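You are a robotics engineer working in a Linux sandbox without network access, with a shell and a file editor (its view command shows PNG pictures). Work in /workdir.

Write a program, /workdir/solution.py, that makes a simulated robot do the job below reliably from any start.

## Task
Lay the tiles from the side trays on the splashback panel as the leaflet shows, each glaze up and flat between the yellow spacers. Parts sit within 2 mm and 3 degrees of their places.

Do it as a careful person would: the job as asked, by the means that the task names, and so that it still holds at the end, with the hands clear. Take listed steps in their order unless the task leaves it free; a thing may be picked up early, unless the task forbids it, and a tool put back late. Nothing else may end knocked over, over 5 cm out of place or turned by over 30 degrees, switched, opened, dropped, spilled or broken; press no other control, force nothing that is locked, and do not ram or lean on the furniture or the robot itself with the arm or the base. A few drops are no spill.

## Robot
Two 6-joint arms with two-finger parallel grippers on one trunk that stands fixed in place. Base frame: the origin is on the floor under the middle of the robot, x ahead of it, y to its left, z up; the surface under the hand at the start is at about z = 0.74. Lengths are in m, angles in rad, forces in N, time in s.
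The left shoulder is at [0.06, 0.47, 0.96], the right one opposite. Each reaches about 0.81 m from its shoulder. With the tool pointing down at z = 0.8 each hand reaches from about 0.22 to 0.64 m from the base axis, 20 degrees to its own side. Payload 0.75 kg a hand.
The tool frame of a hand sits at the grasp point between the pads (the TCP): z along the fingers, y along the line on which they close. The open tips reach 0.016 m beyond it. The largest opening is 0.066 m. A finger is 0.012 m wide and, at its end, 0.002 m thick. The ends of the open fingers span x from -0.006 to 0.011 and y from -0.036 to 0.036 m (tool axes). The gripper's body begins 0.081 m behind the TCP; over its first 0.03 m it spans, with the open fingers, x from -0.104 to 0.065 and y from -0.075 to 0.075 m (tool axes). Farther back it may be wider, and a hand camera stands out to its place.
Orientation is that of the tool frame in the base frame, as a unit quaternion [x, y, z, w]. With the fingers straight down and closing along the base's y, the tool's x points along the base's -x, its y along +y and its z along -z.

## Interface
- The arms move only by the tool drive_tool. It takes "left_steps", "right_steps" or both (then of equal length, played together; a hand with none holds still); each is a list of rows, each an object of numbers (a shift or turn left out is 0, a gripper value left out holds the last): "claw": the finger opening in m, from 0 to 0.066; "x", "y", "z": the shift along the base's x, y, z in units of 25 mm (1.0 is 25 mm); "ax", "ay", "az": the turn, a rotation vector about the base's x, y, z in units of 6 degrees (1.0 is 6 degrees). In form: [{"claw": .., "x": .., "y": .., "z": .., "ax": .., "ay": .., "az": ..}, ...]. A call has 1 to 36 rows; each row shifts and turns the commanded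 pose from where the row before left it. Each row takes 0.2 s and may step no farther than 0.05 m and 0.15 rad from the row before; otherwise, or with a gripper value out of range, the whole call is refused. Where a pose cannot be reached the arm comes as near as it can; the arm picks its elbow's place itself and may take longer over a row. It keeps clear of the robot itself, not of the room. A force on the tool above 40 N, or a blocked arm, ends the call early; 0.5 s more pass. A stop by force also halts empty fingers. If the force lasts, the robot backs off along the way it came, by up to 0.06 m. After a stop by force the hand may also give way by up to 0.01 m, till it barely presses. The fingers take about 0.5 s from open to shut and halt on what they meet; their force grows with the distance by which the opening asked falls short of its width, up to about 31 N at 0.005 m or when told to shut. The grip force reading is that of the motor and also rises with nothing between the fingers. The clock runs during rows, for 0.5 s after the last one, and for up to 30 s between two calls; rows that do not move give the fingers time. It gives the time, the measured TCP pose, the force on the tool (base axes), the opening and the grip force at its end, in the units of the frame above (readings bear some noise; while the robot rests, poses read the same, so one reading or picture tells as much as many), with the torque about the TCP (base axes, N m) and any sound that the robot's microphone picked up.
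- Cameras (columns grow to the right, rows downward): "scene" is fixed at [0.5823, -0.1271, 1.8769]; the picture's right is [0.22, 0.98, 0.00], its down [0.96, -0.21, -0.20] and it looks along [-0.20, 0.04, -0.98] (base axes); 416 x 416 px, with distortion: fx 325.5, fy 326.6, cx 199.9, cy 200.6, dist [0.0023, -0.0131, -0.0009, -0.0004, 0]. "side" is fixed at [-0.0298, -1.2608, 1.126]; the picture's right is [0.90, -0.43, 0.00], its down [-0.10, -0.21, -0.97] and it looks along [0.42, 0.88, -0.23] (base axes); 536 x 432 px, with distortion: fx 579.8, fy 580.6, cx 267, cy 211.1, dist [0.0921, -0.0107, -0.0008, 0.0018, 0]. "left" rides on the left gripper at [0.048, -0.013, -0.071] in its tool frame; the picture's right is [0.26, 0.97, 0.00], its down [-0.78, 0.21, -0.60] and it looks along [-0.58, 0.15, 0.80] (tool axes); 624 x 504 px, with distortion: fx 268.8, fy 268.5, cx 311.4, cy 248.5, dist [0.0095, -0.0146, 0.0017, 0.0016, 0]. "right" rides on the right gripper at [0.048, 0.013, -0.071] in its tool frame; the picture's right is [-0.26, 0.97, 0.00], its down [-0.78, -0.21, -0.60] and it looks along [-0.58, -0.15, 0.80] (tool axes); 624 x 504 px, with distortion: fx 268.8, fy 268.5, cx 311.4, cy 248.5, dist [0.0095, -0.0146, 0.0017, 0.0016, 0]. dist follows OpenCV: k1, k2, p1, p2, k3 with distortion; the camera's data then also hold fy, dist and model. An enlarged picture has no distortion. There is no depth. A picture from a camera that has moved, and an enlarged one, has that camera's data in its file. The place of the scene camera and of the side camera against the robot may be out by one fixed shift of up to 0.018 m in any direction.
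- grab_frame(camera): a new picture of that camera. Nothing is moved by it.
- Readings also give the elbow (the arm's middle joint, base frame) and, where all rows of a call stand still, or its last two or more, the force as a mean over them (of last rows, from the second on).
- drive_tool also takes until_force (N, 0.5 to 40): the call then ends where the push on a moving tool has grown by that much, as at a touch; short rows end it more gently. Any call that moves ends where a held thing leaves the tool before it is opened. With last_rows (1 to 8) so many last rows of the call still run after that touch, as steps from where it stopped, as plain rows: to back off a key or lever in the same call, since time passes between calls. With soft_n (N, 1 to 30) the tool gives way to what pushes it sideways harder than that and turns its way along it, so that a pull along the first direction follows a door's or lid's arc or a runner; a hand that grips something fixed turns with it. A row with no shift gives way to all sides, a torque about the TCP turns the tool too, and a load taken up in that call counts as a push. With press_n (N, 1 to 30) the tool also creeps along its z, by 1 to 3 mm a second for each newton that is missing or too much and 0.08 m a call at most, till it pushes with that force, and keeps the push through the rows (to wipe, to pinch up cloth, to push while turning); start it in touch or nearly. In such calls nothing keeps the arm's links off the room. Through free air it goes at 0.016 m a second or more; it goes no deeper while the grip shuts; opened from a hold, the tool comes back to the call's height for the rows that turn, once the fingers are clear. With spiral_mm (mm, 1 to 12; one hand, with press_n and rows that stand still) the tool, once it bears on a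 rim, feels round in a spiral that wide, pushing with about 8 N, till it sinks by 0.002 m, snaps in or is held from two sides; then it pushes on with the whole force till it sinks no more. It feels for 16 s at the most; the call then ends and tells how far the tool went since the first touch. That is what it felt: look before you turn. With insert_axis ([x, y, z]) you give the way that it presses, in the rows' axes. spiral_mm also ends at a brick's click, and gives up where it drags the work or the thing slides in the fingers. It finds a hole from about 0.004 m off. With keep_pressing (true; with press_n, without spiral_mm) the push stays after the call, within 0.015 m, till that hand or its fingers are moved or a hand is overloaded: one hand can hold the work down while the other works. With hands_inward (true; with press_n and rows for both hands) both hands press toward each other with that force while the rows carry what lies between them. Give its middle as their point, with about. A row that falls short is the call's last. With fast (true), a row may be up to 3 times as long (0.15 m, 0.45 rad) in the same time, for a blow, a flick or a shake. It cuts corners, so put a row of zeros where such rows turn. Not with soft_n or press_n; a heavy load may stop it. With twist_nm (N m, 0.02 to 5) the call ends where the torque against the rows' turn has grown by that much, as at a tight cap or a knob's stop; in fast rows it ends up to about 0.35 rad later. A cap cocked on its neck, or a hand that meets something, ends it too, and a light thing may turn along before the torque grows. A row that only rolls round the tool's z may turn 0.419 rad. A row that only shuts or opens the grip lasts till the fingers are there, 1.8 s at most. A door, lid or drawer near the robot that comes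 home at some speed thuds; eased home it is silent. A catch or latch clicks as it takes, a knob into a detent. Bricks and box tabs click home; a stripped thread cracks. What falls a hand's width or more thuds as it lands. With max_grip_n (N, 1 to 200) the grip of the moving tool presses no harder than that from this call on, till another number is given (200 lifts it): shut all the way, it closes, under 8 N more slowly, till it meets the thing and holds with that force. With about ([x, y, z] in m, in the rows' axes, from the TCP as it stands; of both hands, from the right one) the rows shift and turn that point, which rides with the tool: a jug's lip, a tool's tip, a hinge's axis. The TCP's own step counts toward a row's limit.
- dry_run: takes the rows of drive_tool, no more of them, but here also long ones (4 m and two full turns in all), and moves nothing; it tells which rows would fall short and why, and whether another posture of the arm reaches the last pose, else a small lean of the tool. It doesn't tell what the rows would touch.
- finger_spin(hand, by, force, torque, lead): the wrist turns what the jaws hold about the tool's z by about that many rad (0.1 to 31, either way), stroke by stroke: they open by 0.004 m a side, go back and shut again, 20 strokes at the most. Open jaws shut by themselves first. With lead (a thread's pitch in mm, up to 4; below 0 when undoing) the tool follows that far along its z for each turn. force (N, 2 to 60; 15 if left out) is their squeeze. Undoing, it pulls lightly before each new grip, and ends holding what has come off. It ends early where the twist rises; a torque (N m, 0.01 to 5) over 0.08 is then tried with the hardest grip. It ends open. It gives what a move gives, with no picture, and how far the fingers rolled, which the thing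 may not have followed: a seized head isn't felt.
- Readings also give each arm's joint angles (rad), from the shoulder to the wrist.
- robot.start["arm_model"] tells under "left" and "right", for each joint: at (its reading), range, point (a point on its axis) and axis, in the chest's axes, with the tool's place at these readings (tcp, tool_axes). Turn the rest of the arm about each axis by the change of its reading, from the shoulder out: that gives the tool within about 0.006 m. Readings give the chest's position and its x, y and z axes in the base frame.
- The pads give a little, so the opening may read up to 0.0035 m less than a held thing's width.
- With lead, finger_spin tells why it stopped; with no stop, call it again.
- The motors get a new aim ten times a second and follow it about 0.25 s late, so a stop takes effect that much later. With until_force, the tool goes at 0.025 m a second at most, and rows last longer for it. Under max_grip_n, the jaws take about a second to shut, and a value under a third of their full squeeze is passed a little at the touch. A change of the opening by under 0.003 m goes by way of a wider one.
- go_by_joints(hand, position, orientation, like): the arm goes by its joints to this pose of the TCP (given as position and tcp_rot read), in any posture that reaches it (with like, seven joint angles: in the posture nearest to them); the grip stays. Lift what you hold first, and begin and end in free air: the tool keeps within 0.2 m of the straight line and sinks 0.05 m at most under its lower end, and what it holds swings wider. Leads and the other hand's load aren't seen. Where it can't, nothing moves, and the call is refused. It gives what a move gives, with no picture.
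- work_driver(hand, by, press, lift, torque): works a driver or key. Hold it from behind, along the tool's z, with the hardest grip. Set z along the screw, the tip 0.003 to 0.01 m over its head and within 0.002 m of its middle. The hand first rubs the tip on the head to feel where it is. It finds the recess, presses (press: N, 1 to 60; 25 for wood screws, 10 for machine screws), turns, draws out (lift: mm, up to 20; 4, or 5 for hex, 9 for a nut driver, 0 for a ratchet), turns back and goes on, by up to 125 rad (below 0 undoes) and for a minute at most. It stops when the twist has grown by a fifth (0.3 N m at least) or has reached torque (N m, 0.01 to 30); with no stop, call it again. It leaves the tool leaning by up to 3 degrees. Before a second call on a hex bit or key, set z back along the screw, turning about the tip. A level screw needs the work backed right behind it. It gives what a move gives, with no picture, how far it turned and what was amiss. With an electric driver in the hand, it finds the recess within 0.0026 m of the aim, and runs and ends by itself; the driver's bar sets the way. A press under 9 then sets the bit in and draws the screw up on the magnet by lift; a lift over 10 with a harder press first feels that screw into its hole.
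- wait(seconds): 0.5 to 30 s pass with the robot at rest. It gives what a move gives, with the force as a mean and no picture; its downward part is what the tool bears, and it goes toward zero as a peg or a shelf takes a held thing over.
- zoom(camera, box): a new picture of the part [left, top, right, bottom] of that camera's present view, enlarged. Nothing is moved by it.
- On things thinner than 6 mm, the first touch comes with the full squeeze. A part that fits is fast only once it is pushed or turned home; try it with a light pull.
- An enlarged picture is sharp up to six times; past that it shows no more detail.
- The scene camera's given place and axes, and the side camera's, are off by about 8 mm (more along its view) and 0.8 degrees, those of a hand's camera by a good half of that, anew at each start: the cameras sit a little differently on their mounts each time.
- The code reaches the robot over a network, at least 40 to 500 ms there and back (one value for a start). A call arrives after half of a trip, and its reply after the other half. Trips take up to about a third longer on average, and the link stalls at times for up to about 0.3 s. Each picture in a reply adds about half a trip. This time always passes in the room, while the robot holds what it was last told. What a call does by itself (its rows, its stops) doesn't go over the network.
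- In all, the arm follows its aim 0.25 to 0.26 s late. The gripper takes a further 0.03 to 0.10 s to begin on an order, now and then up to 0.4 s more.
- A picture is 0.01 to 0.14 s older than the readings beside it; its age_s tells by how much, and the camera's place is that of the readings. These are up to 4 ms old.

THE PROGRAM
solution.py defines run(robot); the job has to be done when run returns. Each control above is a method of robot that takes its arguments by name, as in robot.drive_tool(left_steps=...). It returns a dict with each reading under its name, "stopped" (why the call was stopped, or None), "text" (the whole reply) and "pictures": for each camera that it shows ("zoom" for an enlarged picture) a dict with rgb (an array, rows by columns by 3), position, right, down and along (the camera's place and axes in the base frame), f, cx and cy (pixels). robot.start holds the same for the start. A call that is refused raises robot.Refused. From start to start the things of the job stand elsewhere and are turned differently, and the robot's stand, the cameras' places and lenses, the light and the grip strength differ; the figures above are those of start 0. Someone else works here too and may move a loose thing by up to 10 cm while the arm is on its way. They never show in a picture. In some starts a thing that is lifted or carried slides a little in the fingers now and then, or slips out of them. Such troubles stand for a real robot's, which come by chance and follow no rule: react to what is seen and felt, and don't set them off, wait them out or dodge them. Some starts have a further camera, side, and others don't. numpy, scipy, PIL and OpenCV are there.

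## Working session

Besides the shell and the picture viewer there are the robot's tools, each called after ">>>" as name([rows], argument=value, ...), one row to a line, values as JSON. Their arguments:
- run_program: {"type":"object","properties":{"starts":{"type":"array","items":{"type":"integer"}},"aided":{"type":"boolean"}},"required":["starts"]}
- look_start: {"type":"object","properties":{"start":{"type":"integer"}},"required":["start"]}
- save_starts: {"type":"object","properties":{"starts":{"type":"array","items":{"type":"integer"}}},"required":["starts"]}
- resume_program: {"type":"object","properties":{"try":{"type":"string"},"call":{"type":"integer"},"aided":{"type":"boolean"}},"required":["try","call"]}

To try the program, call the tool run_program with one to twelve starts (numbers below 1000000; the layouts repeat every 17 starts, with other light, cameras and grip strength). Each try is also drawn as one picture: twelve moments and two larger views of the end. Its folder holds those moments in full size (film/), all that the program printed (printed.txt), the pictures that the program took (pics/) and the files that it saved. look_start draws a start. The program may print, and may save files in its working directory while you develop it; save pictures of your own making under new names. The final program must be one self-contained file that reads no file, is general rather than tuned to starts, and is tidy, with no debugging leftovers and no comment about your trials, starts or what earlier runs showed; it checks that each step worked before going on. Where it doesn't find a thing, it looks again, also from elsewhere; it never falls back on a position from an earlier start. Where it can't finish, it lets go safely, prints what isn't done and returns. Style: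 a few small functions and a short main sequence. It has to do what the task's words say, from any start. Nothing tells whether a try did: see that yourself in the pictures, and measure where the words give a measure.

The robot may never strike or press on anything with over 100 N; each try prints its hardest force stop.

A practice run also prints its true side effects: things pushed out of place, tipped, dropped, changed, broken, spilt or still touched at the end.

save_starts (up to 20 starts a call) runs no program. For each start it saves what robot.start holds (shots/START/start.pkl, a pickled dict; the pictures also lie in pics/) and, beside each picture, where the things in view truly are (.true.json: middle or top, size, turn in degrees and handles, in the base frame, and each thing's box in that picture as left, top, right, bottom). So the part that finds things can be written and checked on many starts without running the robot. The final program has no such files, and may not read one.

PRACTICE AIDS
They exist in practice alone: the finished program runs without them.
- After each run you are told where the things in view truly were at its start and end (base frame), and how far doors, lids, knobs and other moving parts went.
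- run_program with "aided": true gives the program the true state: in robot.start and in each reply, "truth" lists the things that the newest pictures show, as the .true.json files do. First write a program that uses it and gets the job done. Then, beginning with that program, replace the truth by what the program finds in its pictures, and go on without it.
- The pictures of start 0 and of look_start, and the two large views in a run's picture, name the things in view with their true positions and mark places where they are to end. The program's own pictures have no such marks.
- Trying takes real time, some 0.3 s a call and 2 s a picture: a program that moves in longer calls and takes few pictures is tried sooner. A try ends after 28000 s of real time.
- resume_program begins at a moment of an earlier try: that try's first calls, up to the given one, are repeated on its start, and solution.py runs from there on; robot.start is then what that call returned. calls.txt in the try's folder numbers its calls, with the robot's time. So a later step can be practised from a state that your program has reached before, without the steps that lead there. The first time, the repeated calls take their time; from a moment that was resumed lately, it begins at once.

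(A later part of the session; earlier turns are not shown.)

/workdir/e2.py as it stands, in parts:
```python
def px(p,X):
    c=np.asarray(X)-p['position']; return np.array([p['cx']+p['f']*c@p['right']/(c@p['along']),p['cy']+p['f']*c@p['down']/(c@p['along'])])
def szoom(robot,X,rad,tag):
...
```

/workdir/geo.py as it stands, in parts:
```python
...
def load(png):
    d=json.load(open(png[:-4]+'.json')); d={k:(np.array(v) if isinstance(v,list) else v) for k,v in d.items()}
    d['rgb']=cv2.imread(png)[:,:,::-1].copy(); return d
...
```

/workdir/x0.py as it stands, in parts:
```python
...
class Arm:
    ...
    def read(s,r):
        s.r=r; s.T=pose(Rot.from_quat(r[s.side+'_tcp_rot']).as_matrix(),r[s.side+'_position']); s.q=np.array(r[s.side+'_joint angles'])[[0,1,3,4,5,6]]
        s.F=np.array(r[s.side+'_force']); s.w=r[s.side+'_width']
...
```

View /workdir/v/a.png

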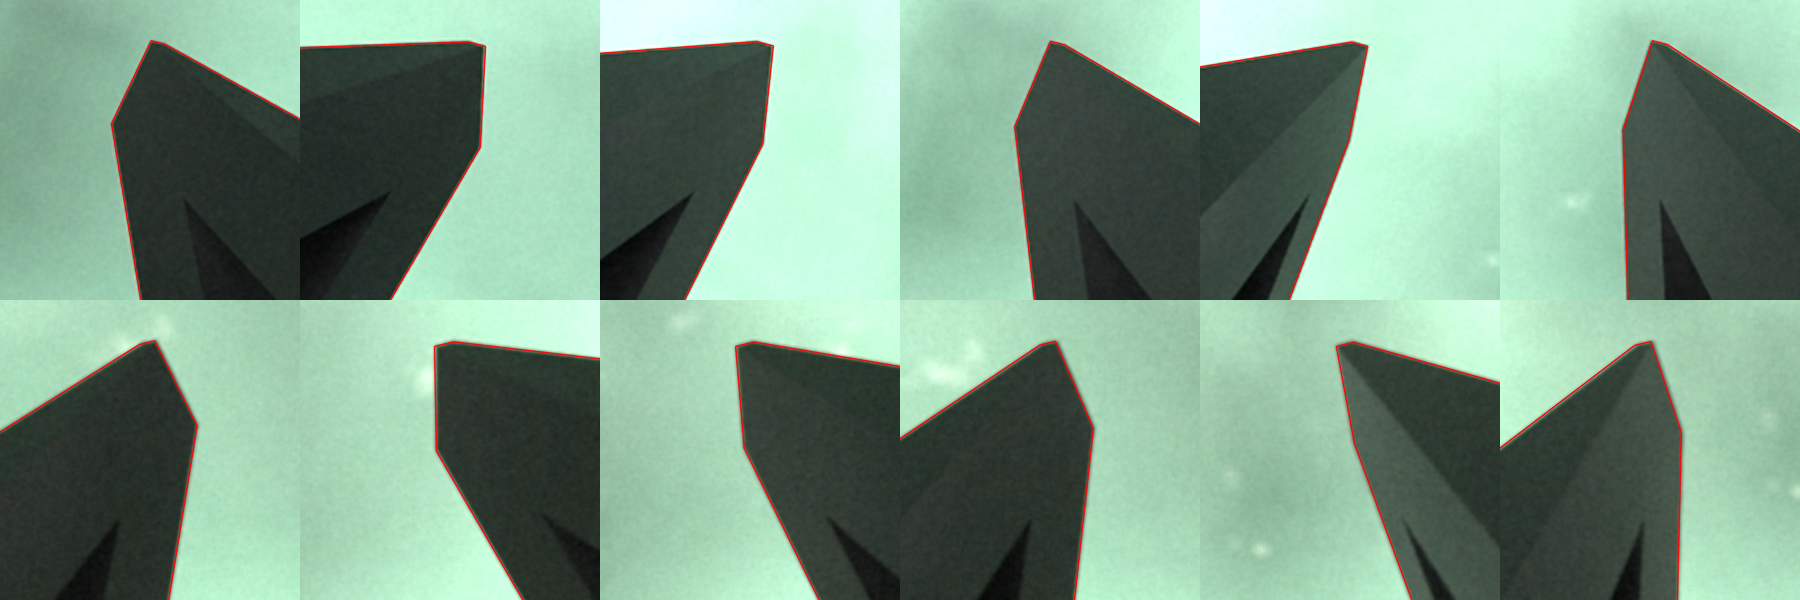

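```bash
mkdir -p /workdir/src; cd /workdir; cat > src/a_base.py <<'E'
"""Lays the tiles of the two side trays on the splashback panel, row by row as the leaflet shows."""
import itertools

import cv2
import numpy as np
from scipy.spatial.transform import Rotation

MM = 0.001
DEG = np.pi / 180
TABLE_Z, TRAY_Z, BED_Z = 0.740, 0.744, 0.758
HALF, THICK, BEVEL, GLAZE = 24 * MM, 10 * MM, 0.7 * MM, 2 * MM
PITCH = 51.5 * MM
# A spacer's bar: half length, half width, half width of its ridge, height of shoulder and ridge.
BAR = np.array([9.0, 1.4, 0.35, 2.5, 5.0]) * MM
TIP_Z = 16 * MM
SPACERS = np.array([[i * PITCH, j * PITCH, 0] for i in range(4) for j in range(7)])


# ---------------------------------------------------------------- poses

def rot(v):
    return cv2.Rodrigues(np.asarray(v, float))[0]


def rvec(R):
    return Rotation.from_matrix(R).as_rotvec()


def pose(p=(0, 0, 0), R=np.eye(3)):
    T = np.eye(4)
    T[:3, :3], T[:3, 3] = R, p
    return T


def flat(x, y, z, yaw=0.0):
    return pose((x, y, z), rot([0, 0, yaw]))


def inv(T):
    return pose(-T[:3, :3].T @ T[:3, 3], T[:3, :3].T)


def apply(T, X):
    return np.asarray(X) @ T[:3, :3].T + T[:3, 3]


def twist(T):
    return np.r_[T[:3, 3], rvec(T[:3, :3])]


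def untwist(v):
    return pose(v[:3], rot(v[3:]))


def raised(T, dz):
    return pose((0, 0, dz)) @ T


def yaw_of(T):
    return np.arctan2(T[1, 0] - T[0, 1], T[0, 0] + T[1, 1])


def norm(v):
    return np.linalg.norm(v, axis=-1)
E
cat > src/b_view.py <<'E'


# ---------------------------------------------------------------- pictures

class View:
    """A picture with its lens; T is the camera's place as given with it."""

    def __init__(self, pic):
        self.rgb = pic["rgb"].astype(np.float32)
        self.size = np.array(self.rgb.shape[1::-1])
        self.f = np.array([pic["f"], pic.get("fy", pic["f"])])
        self.c = np.array([pic["cx"], pic["cy"]])
        self.dist = pic.get("dist")
        u, _, vt = np.linalg.svd(np.c_[pic["right"], pic["down"], pic["along"]])
        self.T = pose(pic["position"], u @ vt)
        self.yellow = (self.rgb[..., 0] + self.rgb[..., 1]) / 2 - self.rgb[..., 2]
        self.hidden = np.zeros(self.rgb.shape[:2], np.float32)

    def px(self, T, X):
        """Pixels of the points X of a thing whose pose in the camera's frame is T."""
        C = apply(T, X)
        p = C[..., :2] / np.maximum(C[..., 2:], 2 * MM)
        if self.dist is not None:
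            k1, k2, p1, p2, k3 = self.dist
            x, y = np.clip(p[..., 0], -2, 2), np.clip(p[..., 1], -2, 2)
            r = np.minimum(x * x + y * y, 2.5)
            p = p * (1 + r * (k1 + r * (k2 + r * k3)))[..., None] + np.stack(
                [2 * p1 * x * y + p2 * (r + 2 * x * x), p1 * (r + 2 * y * y) + 2 * p2 * x * y], -1)
        return p * self.f + self.c

    def on_plane(self, T, uv, z):
        """Where the rays of these pixels meet the level z of a thing at T."""
        C = inv(T)
        ray = np.c_[(uv - self.c) / self.f, np.ones(len(uv))] @ C[:3, :3].T
        return C[:3, 3] + ray * ((z - C[2, 3]) / np.minimum(ray[:, 2], -0.02))[:, None]

    def sees(self, uv, margin=3):
        inside = ((uv > margin) & (uv < self.size - 1 - margin)).all(-1)
        return inside & (sample(self.hidden, uv) < 0.01)

    def yellow_mask(self):
        grey = np.percentile(self.yellow, 30)
        red, green = self.rgb[..., 0], self.rgb[..., 1]
        return (self.yellow - grey > 25 + 0.22 * green) & (red > 0.85 * green) & (red < 1.5 * green)


def sample(img, uv):
    """The picture's values at pixels uv of any shape."""
    pts = np.clip(uv, -1e4, 1e4).reshape(-1, 2).astype(np.float32)
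    count = len(pts)
    pts = np.pad(pts, ((0, 1024 - count % 1024), (0, 0))).reshape(-1, 1024, 2)
    out = cv2.remap(img, pts, None, cv2.INTER_LINEAR, borderMode=cv2.BORDER_REPLICATE)
    return out.reshape((-1,) + img.shape[2:])[:count].reshape(uv.shape[:-1] + img.shape[2:])


def depth_inside(poly, uv):
    """How far the pixels lie inside a convex polygon (below 0 outside)."""
    d = np.roll(poly, -1, 0) - poly
    n = np.c_[-d[:, 1], d[:, 0]] / np.maximum(norm(d), 1e-9)[:, None]
    return ((uv[:, None] - poly) * n).sum(-1).min(1)


def hull_of(uv):
    return cv2.convexHull(uv.astype(np.float32), returnPoints=False)[:, 0]


def edge_points(view, T, segments, spacing):
    """Points along 3D segments, their segment numbers, and the picture's normals there."""
    segments = np.asarray(segments).reshape(-1, 2, 3)
    ends = view.px(T, segments)
    d = ends[:, 1] - ends[:, 0]
    count = np.minimum(norm(d) // spacing, 60).astype(int)
    k = np.repeat(np.arange(len(segments)), count)
    t = (np.arange(len(k)) - np.repeat(np.cumsum(count) - count, count) + 0.7) / (count[k] + 0.4)
    X = segments[k, 0] + t[:, None] * (segments[k, 1] - segments[k, 0])
    return X, k, np.c_[d[k, 1], -d[k, 0]] / np.maximum(norm(d[k]), 1e-9)[:, None]


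def slopes(img, uv, n, reach, along=1.5):
    """Offsets along the normals, and the picture's slope at each of them."""
    s = np.arange(-reach - 1.5, reach + 1.6, 0.5)
    pts = uv[:, None] + s[:, None] * n[:, None]
    side = along * np.c_[-n[:, 1], n[:, 0]][:, None]
    profile = (sample(img, pts) + sample(img, pts + side) + sample(img, pts - side)) / 3
    return s[2:-2], profile[:, 4:] - profile[:, :-4]


def peaks(s, strength):
    """Offset and height of the best peak in each row, with a preference for the nearer."""
    mid = strength[:, 1:-1]
    top = (mid >= strength[:, :-2]) & (mid > strength[:, 2:])
    i = (mid * top * (1 - 0.5 * (s[1:-1] / s[-1]) ** 2)).argmax(1)
    row = np.arange(len(i))
    a, b, c = (strength[row, i + k] for k in range(3))
    shift = 0.25 * (a - c) / np.minimum(a - 2 * b + c, -1e-6)
    return s[i + 1] + np.clip(shift, -0.25, 0.25), b * top[row, i]


def align(view, T, X, n, goal, weight, scale, prior, sigma):
    """Shifts the pose till the points X fall on their goals, measured along n; returns pose and misses."""
    for _ in range(5):
        uv = view.px(T, X)
        miss = ((goal - uv) * n).sum(1)
        J = np.stack([((view.px(T @ untwist(e), X) - uv) * n).sum(1) / 1e-5 for e in np.eye(6) * 1e-5], 1)
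        w = weight / (1 + (miss / scale) ** 2) ** 2 / (2 * max(scale, 1.0)) ** 2
        H = (J.T * w) @ J + np.diag(1 / sigma ** 2)
        T = T @ untwist(np.linalg.solve(H, J.T @ (w * miss) + twist(inv(T) @ prior) / sigma ** 2))
    return T, ((goal - view.px(T, X)) * n).sum(1)


def spread(shift, turn):
    return np.r_[np.ones(3) * shift * MM, np.ones(3) * turn * DEG]
E
cat > src/c_panel.py <<'E'


# ---------------------------------------------------------------- the panel

def cell_pose(cell):
    """A laid tile's place in the panel's frame; rows count from the near edge, columns from the right."""
    return pose(((cell[0] + 0.5) * PITCH, (cell[1] + 0.5) * PITCH, 0))


def spacer_bars():
    length, width, ridge, shoulder, height = BAR
    bar = np.array([[a * length, b * w, z] for w, z in ((width, 0), (width, shoulder), (ridge, height))
                    for a in (-1, 1) for b in (-1, 1)])
    return bar, bar[:, [1, 0, 2]]


def behind_tiles(T, X, tiles, margin=0.8 * MM):
    """Which of the points X a tile hides from the camera; T and the tiles' poses share a frame."""
    hidden = np.zeros(len(X), bool)
    low, high = np.array([-HALF, -HALF, 0]) - margin, np.array([HALF, HALF, THICK]) + margin
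    for tile in tiles:
        P, eye = apply(inv(tile), X), inv(T @ tile)[:3, 3]
        d = eye - P
        d[abs(d) < 1e-9] = 1e-9
        a, b = (low - P) / d, (high - P) / d
        enter, leave = np.minimum(a, b).max(1), np.maximum(a, b).min(1)
        hidden |= (leave > np.maximum(enter, 0)) & (enter < 1)
    return hidden


def spacer_outline(view, T, tiles, origin):
    """Visible points on the spacers' outlines, with normals and spacer numbers."""
    parts = [(np.zeros((0, 3)), np.zeros((0, 2)), np.zeros(0, int))]
    centres = view.px(T, SPACERS - origin)
    near = (apply(T, SPACERS - origin)[:, 2] > 0.025) & (abs(centres - view.size / 2) < view.size / 2 + 30).all(1)
    for number in np.flatnonzero(near):
        bars = [bar + SPACERS[number] - origin for bar in spacer_bars()]
        uvs = [view.px(T, bar) for bar in bars]
        hulls = [hull_of(uv) for uv in uvs]
        for a, b in ((0, 1), (1, 0)):
            pairs = [(i, j) for i, j in zip(hulls[a], np.roll(hulls[a], -1)) if max(i, j) > 3]
            X, _, n = edge_points(view, T, bars[a][np.array(pairs)], 3.0)
            keep = depth_inside(uvs[b][hulls[b]], view.px(T, X)) < -2.5
            parts.append((X[keep], n[keep], np.full(keep.sum(), number)))
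    X, n, number = (np.concatenate(part) for part in zip(*parts))
    keep = view.sees(view.px(T, X)) & ~behind_tiles(T, X, [pose(-origin) @ tile for tile in tiles])
    return X[keep], n[keep], number[keep]


def fit_panel(view, T, tiles, origin, reaches=(8, 4, 2.5, 2)):
    """Refines the panel's pose in the camera's frame; returns it, the share of edges found and the spacers used."""
    T = prior = T @ pose(origin)
    for reach in reaches:
        X, n, number = spacer_outline(view, T, tiles, origin)
        if len(X) < 12:
            return T @ pose(-origin), 0.0, 0
        uv = view.px(T, X)
        s, slope = slopes(view.yellow, uv, n, reach, 1.0)
        offset, height = peaks(s, -slope)
        weight = np.clip((height - 12) / 25, 0, 1)
        T, miss = align(view, T, X, n, uv + offset[:, None] * n, weight, max(reach / 2.5, 0.7), prior, spread(10, 2))
    good = (abs(miss) < 0.8) & (weight > 0.2)
    view.last = X + origin, n, uv + offset[:, None] * n, weight, miss
    return T @ pose(-origin), good.mean(), int((np.bincount(number[good], minlength=1) >= 5).sum())


def yellow_blobs(view, T):
    """Middles of the spacer-sized yellow patches, in the frame of a level thing at T."""
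    mask = cv2.morphologyEx(view.yellow_mask().astype(np.uint8), cv2.MORPH_CLOSE, np.ones((3, 3)))
    _, _, stats, middles = cv2.connectedComponentsWithStats(mask)
    X = view.on_plane(T, middles[1:], 3 * MM)
    extent = stats[1:, 2:4].max(1) * apply(T, X)[:, 2] / view.f[0]
    keep = (extent > 7 * MM) & (extent < 40 * MM) & (stats[1:, 4] >= 6)
    return X[keep], middles[1:][keep]


def find_panel(view):
    """The panel's pose in the base frame, from the spacers in a picture of the scene camera; or None."""
    blobs = yellow_blobs(view, inv(view.T) @ pose((0, 0, BED_Z)))[0] @ [1, 1j, 0]
    steps = (blobs[:, None] - blobs).ravel()
    steps = steps[abs(abs(steps) - PITCH) < 5 * MM]
    if len(steps) < 20:
        return None
    grid = SPACERS @ [1, 1j, 0]
    turned = grid * np.exp(1j * np.angle((steps ** 4).sum()) / 4)
    origins = (blobs[:, None] - turned).ravel()
    gaps = abs(origins[:, None, None] + turned[:, None] - blobs)
    best = gaps[np.minimum(gaps.min(2), 12 * MM).sum(1).argmin()]
    found = best.min(1) < 8 * MM
    rows, columns = found.reshape(4, 7).sum(1), found.reshape(4, 7).sum(0)
    if found.sum() < 16 or min(rows[0], rows[-1]) < 2 or min(columns[0], columns[-1]) < 1:
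        return None
    a, b = grid[found], blobs[best.argmin(1)[found]]
    yaw = np.angle(((b - b.mean()) * np.conj(a - a.mean())).sum())
    origin = b.mean() - a.mean() * np.exp(1j * yaw)
    return flat(origin.real, origin.imag, BED_Z, yaw)


def match_spacers(view, T, tiles, origin, limit):
    """Coarse pose of the panel: the shift, up to limit, and then the pose that put the spacers on yellow patches."""
    blobs, uv = yellow_blobs(view, T)
    tops = SPACERS + [0, 0, 3 * MM]
    shown = view.sees(view.px(T, tops), 5) & ~behind_tiles(T, tops + [0, 0, 2 * MM], tiles, 0)
    shifts = (blobs[:, None] - tops[shown]).reshape(-1, 3)
    shifts = shifts[norm(shifts) < limit]
    if not len(shifts):
        return T
    gaps = norm(blobs[:, None] - tops - shifts[:, None, None]).min(2)
    cost = np.minimum(gaps, 18 * MM).sum(1) + 0.2 * norm(shifts)
    T = prior = T @ pose(shifts[cost.argmin()] + origin)
    for gate in (16 * MM, 10 * MM, 7 * MM):
        gaps = norm(view.on_plane(T, uv, 3 * MM)[:, None] - (tops - origin))
        keep = gaps.min(1) < gate
        X = np.repeat(tops[gaps.argmin(1)[keep]] - origin, 2, 0)
        n = np.tile(np.eye(2), (keep.sum(), 1))
        scale = 0.4 * gate * view.f[0] / norm(T[:3, 3])
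        T, _ = align(view, T, X, n, np.repeat(uv[keep], 2, 0), 40.0, scale, prior, spread(10, 3))
    return T @ pose(-origin)
E
cat > t_panel.py <<'E'
import glob,pickle,time
for f in ['a_base','b_view','c_panel']: exec(open(f'src/{f}.py').read())
np.set_printoptions(precision=2,suppress=True,linewidth=200)
mounts=pickle.load(open('mounts.pkl','rb'))
LAID=[cell_pose((r,c)) for r in range(5) for c in range(8) if r>2 or c>5]
def hide(v):
    v.hidden=cv2.dilate(cv2.morphologyEx((v.rgb.max(2)<45).astype(np.float32),cv2.MORPH_OPEN,np.ones((9,9))),np.ones((9,9)))
fits=[]
for k,f in enumerate(sorted(glob.glob('runs/005_*/log.pkl'))):
    P=pickle.load(open(f,'rb'))
    v=View([p for p in P if p['tag']=='panel'][0]); W=find_panel(v); print(f,twist(W)*[1e3,1e3,1e3,57,57,57])
    for p in P:
        if p['cam']=='scene' or not p['tag'].startswith('panel'): continue
        v=View(p); hide(v); M=mounts[2*k+(p['cam']=='right')]
        T=inv(p['T']@M)@W; o=apply(inv(W),p['T'][:3,3])*[1,1,0]
        t0=time.time()
        T=match_spacers(v,T,LAID,o,.04); T,q,n=fit_panel(v,T,LAID,o)
        true=W@inv(T)@inv(M)
        print(' ',p['cam'],p['tag'],'%.2f'%q,n,(true[:3,3]-p['T'][:3,3])*1e3,rvec(true[:3,:3]@p['T'][:3,:3].T)*57,'%.2fs'%(time.time()-t0))
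        fits.append((v,T,o,q,p['tag']))
pickle.dump(fits,open('fits.pkl','wb'))
E
python3 t_panel.py
```

```text
runs/005_start0/log.pkl [ 424.47 -219.16  758.      0.      0.      0.83]
  right panelhigh 0.91 17 [ 1.68 -5.34 -5.74] [-1.09  1.06  2.21] 0.07s
  right panel15 0.76 11 [ 1.26 -5.82 -5.73] [-1.12  0.9   2.08] 0.04s
  right panel42 0.70 5 [ 3.43 -5.97 -8.12] [-1.53  0.37  1.65] 0.02s
  left panelhigh 0.91 12 [-3.9  -1.62 -3.6 ] [-3.82  2.79  1.92] 0.06s
  left panel15 0.73 7 [-3.65 -2.09 -3.02] [-3.41  2.47  2.78] 0.03s
  left panel42 0.75 4 [-1.31  5.25 -8.65] [-3.21  2.85  2.63] 0.02s
runs/005_start13/log.pkl [ 421.15 -204.2   758.      0.      0.      0.03]
  right panelhigh 0.88 16 [ 1.69 12.08 -5.45] [-3.73 -1.23  5.72] 0.06s
  right panel15 0.76 7 [ 1.17 11.97 -5.33] [-3.48 -1.26  6.28] 0.03s
  right panel42 0.40 5 [-7.23 17.73 -2.89] [-8.11 -4.67  0.46] 0.02s
  left panelhigh 0.83 8 [-2.89  8.72 -4.45] [-1.74 -0.45  2.07] 0.06s
  left panel15 0.78 8 [-3.48  7.98 -4.38] [-1.79 -0.58  2.03] 0.03s
  left panel42 0.72 4 [-3.64  8.03 -5.89] [-2.55 -0.51  1.02] 0.02s
runs/005_start4/log.pkl [ 417.95 -203.72  758.      0.      0.     -0.21]
  right panelhigh 0.93 17 [-0.72  7.44 -6.43] [-0.4   1.27 -2.63] 0.06s
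  right panel15 0.73 10 [-0.79  6.74 -6.01] [-0.29  1.04 -2.67] 0.04s
  right panel42 0.49 6 [ 2.15  6.24 -7.65] [-0.26  1.35 -4.2 ] 0.03s
  left panelhigh 0.86 10 [-5.39  7.76 -4.36] [-1.81 -0.46 -0.7 ] 0.06s
  left panel15 0.74 9 [-5.9   7.32 -4.27] [-1.82 -0.52 -0.59] 0.04s
  left panel42 0.49 5 [-6.02  6.23 -5.24] [-0.7   1.41 -0.06] 0.03s
runs/005_start8/log.pkl [ 441.54 -204.55  758.      0.      0.     -0.31]
  right panelhigh 0.90 18 [21.08  7.3  -5.29] [ 1.24  2.15 -3.86] 0.06s
  right panel15 0.73 10 [20.96  6.61 -5.25] [ 1.23  1.97 -4.12] 0.04s
  right panel42 0.64 6 [24.26  3.42 -8.55] [ 2.16  1.61 -4.29] 0.03s
  left panelhigh 0.90 9 [24.49 19.84 -6.44] [ 1.77  2.85 -3.76] 0.06s
  left panel15 0.60 6 [24.06 19.36 -5.7 ] [ 2.45  2.6  -3.16] 0.03s
  left panel42 0.58 4 [27.83 22.48 -8.31] [ 3.6   2.92 -1.83] 0.03s
```

```bash
cd /workdir; cat > t_geo.py <<'E'
import glob,pickle,time
for f in ['a_base','b_view','c_panel']: exec(open(f'src/{f}.py').read())
np.set_printoptions(precision=3,suppress=True,linewidth=200)
from scipy.optimize import minimize
LAID=[cell_pose((r,c)) for r in range(5) for c in range(8) if r>2 or c>5]
fits=[f for f in pickle.load(open('fits.pkl','rb')) if f[4]!='panelhigh' and f[3]>.55]
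def cost(x):
    BAR[:4]=x*MM; c=[]
    for v,T,o,q,t in fits:
        T,q,n=fit_panel(v,T,LAID,o,(4,2.5,2)); X,n,g,w,m=v.last; c.append(np.minimum(m**2,1)[w>.5])
    return np.concatenate(c).mean()
x0=BAR[:4]/MM
s=minimize(cost,x0,method='Nelder-Mead',options=dict(maxfev=130,initial_simplex=np.r_[[x0],x0+np.diag([.3,.2,.15,.6])])); print(s.x,s.fun,cost(x0)); cost(s.x)
out=[];ims=[]
for v,T,o,q,t in pickle.load(open('fits.pkl','rb')):
    T,q,n=fit_panel(v,T,LAID,o); out.append((v,T,o,q,t)); print(t,'%.2f'%q,end='; ')
pickle.dump(out,open('fits2.pkl','wb'))
for i in (2,4):
    v,T,o,q,t=out[i]; S=3; im=cv2.resize(v.rgb[:,:,::-1].astype(np.uint8),None,fx=S,fy=S,interpolation=cv2.INTER_CUBIC)
    for u in v.px(T,v.last[0]): cv2.circle(im,tuple((((u+.5)*S-.5)*16).astype(int)),12,(0,0,255),-1,cv2.LINE_AA,4)
    for L in LAID:
        U=v.px(T@L,np.array([[-1,-1,0],[-1,1,0],[1,1,0],[1,-1,0]])*(HALF-BEVEL)+[0,0,THICK])
        if abs(U).max()<2000: cv2.polylines(im,[(((U+.5)*S-.5)*16).astype(np.int32)],True,(255,0,255),1,cv2.LINE_AA,4)
    ims.append(im[250:950] if i==2 else im[300:1000])
cv2.imwrite('v/a.png',np.vstack(ims))
E
python3 t_geo.py
```

```text
[7.731 1.237 0.726 3.195] 0.09785117358442541 0.17384587121509618
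panelhigh 0.91; panel15 0.68; panel42 0.61; panelhigh 0.86; panel15 0.72; panel42 0.66; panelhigh 0.93; panel15 0.66; panel42 0.36; panelhigh 0.85; panel15 0.72; panel42 0.63; panelhigh 0.93; panel15 0.63; panel42 0.58; panelhigh 0.85; panel15 0.69; panel42 0.59; panelhigh 0.91; panel15 0.65; panel42 0.56; panelhigh 0.84; panel15 0.62; panel42 0.62; 
```

View /workdir/v/a.png

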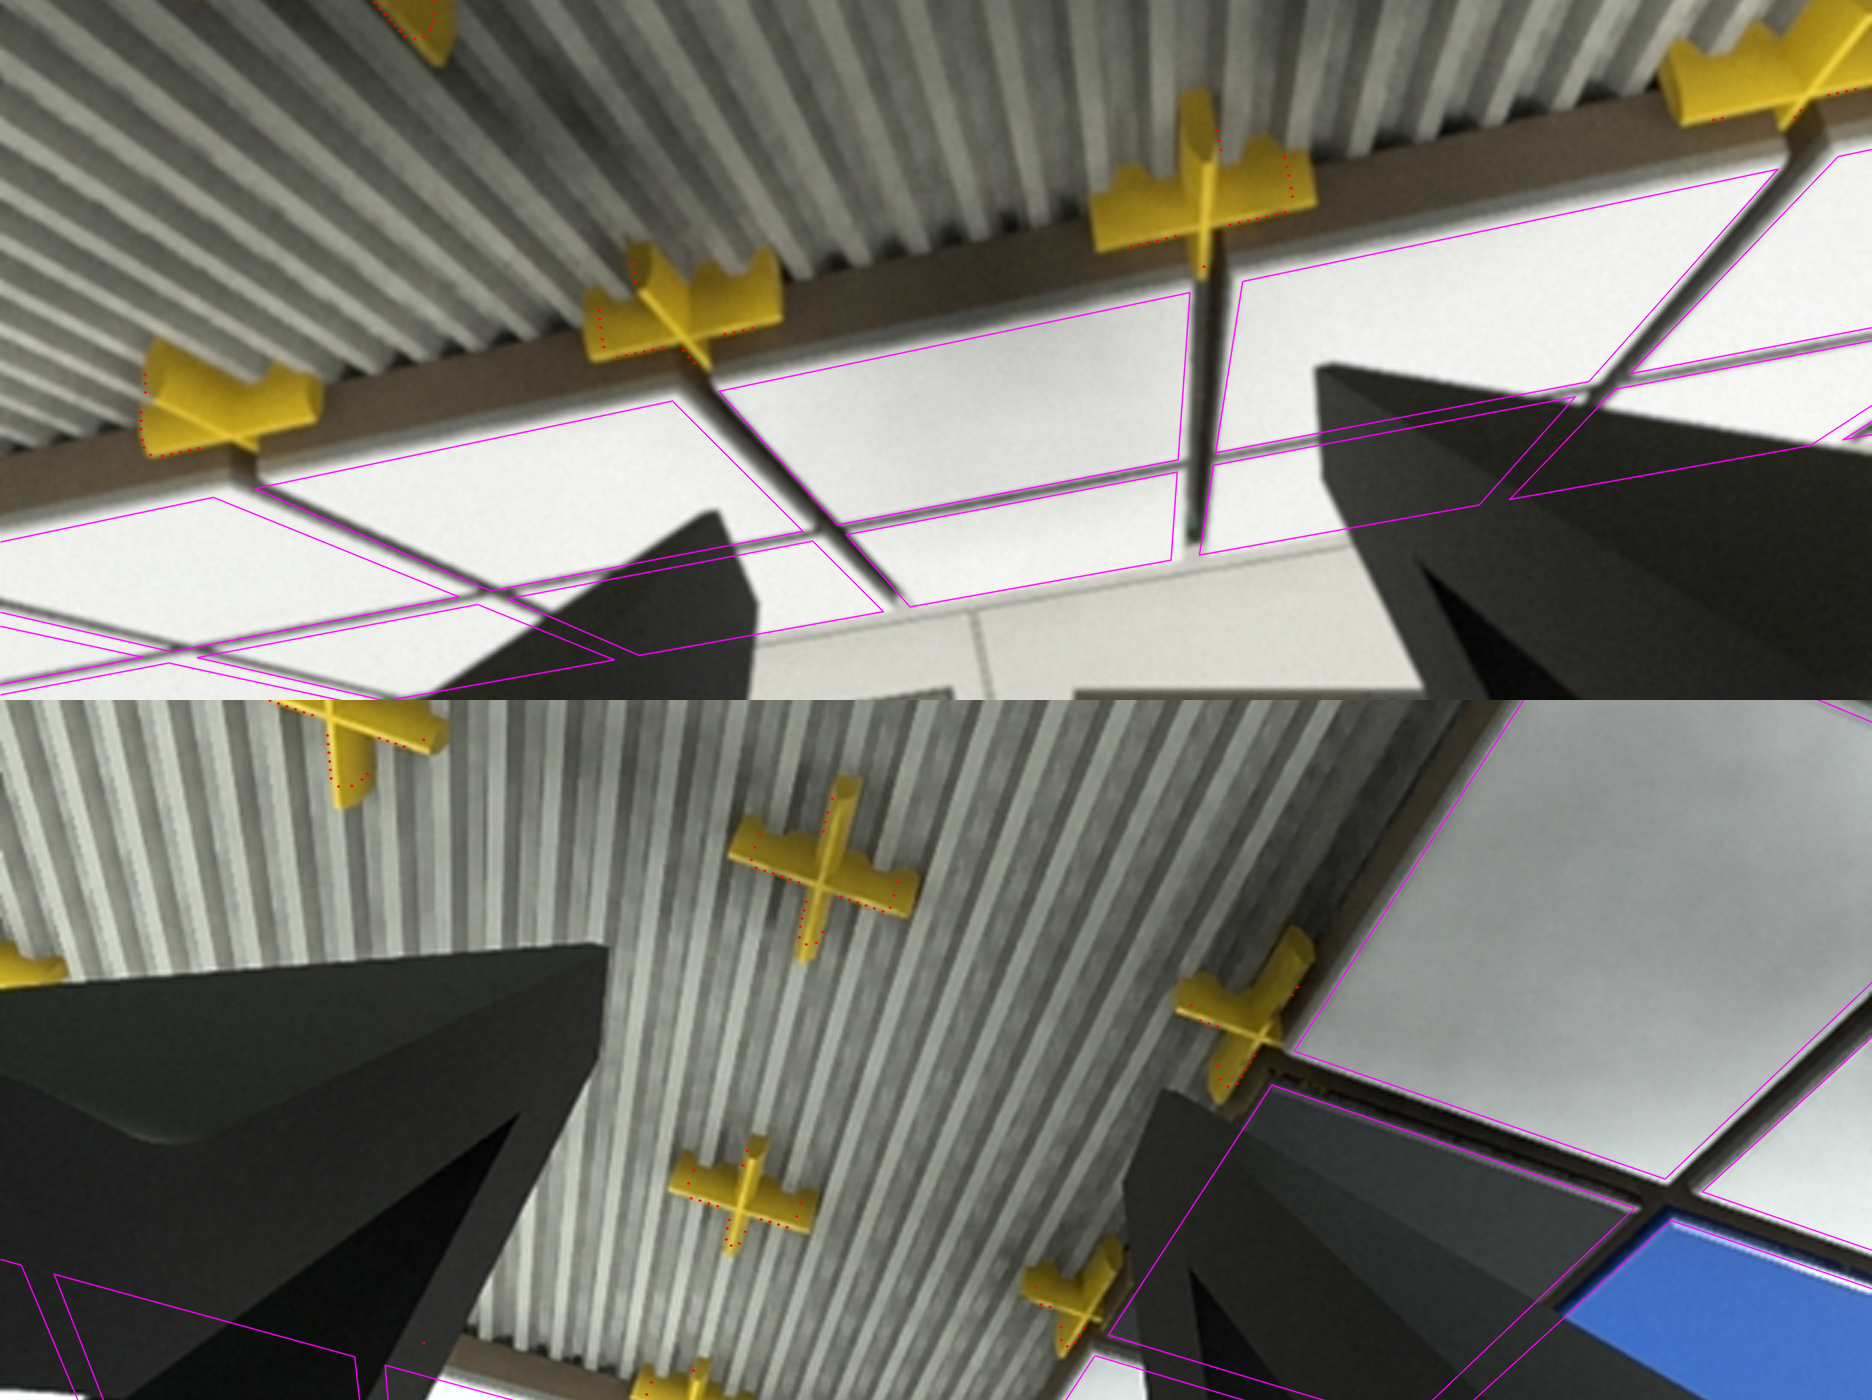

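```bash
cd /workdir; sed -i 's/c.append(np.minimum(m\*\*2,1)\[w>.5\])/c.append(np.where(w>.3,np.minimum(m**2,1),1))/; s/^x0=BAR\[:4\]\/MM/x0=np.array([9.5,1.3,.35,2.5])/' t_geo.py; sed -i 's/PITCH = 51.5/PITCH = 51.0/' src/a_base.py; python3 t_panel.py >/dev/null; python3 t_geo.py
cat > t_geo2.py <<'E'
import glob,pickle,time
for f in ['a_base','b_view','c_panel']: exec(open(f'src/{f}.py').read())
np.set_printoptions(precision=2,suppress=True,linewidth=200)
import matplotlib
E
python3 t_geo2.py
```

```text
[9.898 1.196 0.337 2.776] 0.0578493770377375 0.20439002589034502
panelhigh 1.00; panel15 1.00; panel42 0.99; panelhigh 0.97; panel15 0.99; panel42 1.00; panelhigh 0.99; panel15 0.99; panel42 0.44; panelhigh 0.96; panel15 0.99; panel42 1.00; panelhigh 1.00; panel15 1.00; panel42 1.00; panelhigh 0.99; panel15 0.98; panel42 0.98; panelhigh 0.99; panel15 0.99; panel42 1.00; panelhigh 0.97; panel15 0.88; panel42 0.99; Traceback (most recent call last):
  File "/workdir/t_geo2.py", line 4, in <module>
    import matplotlib
ModuleNotFoundError: No module named 'matplotlib'
```

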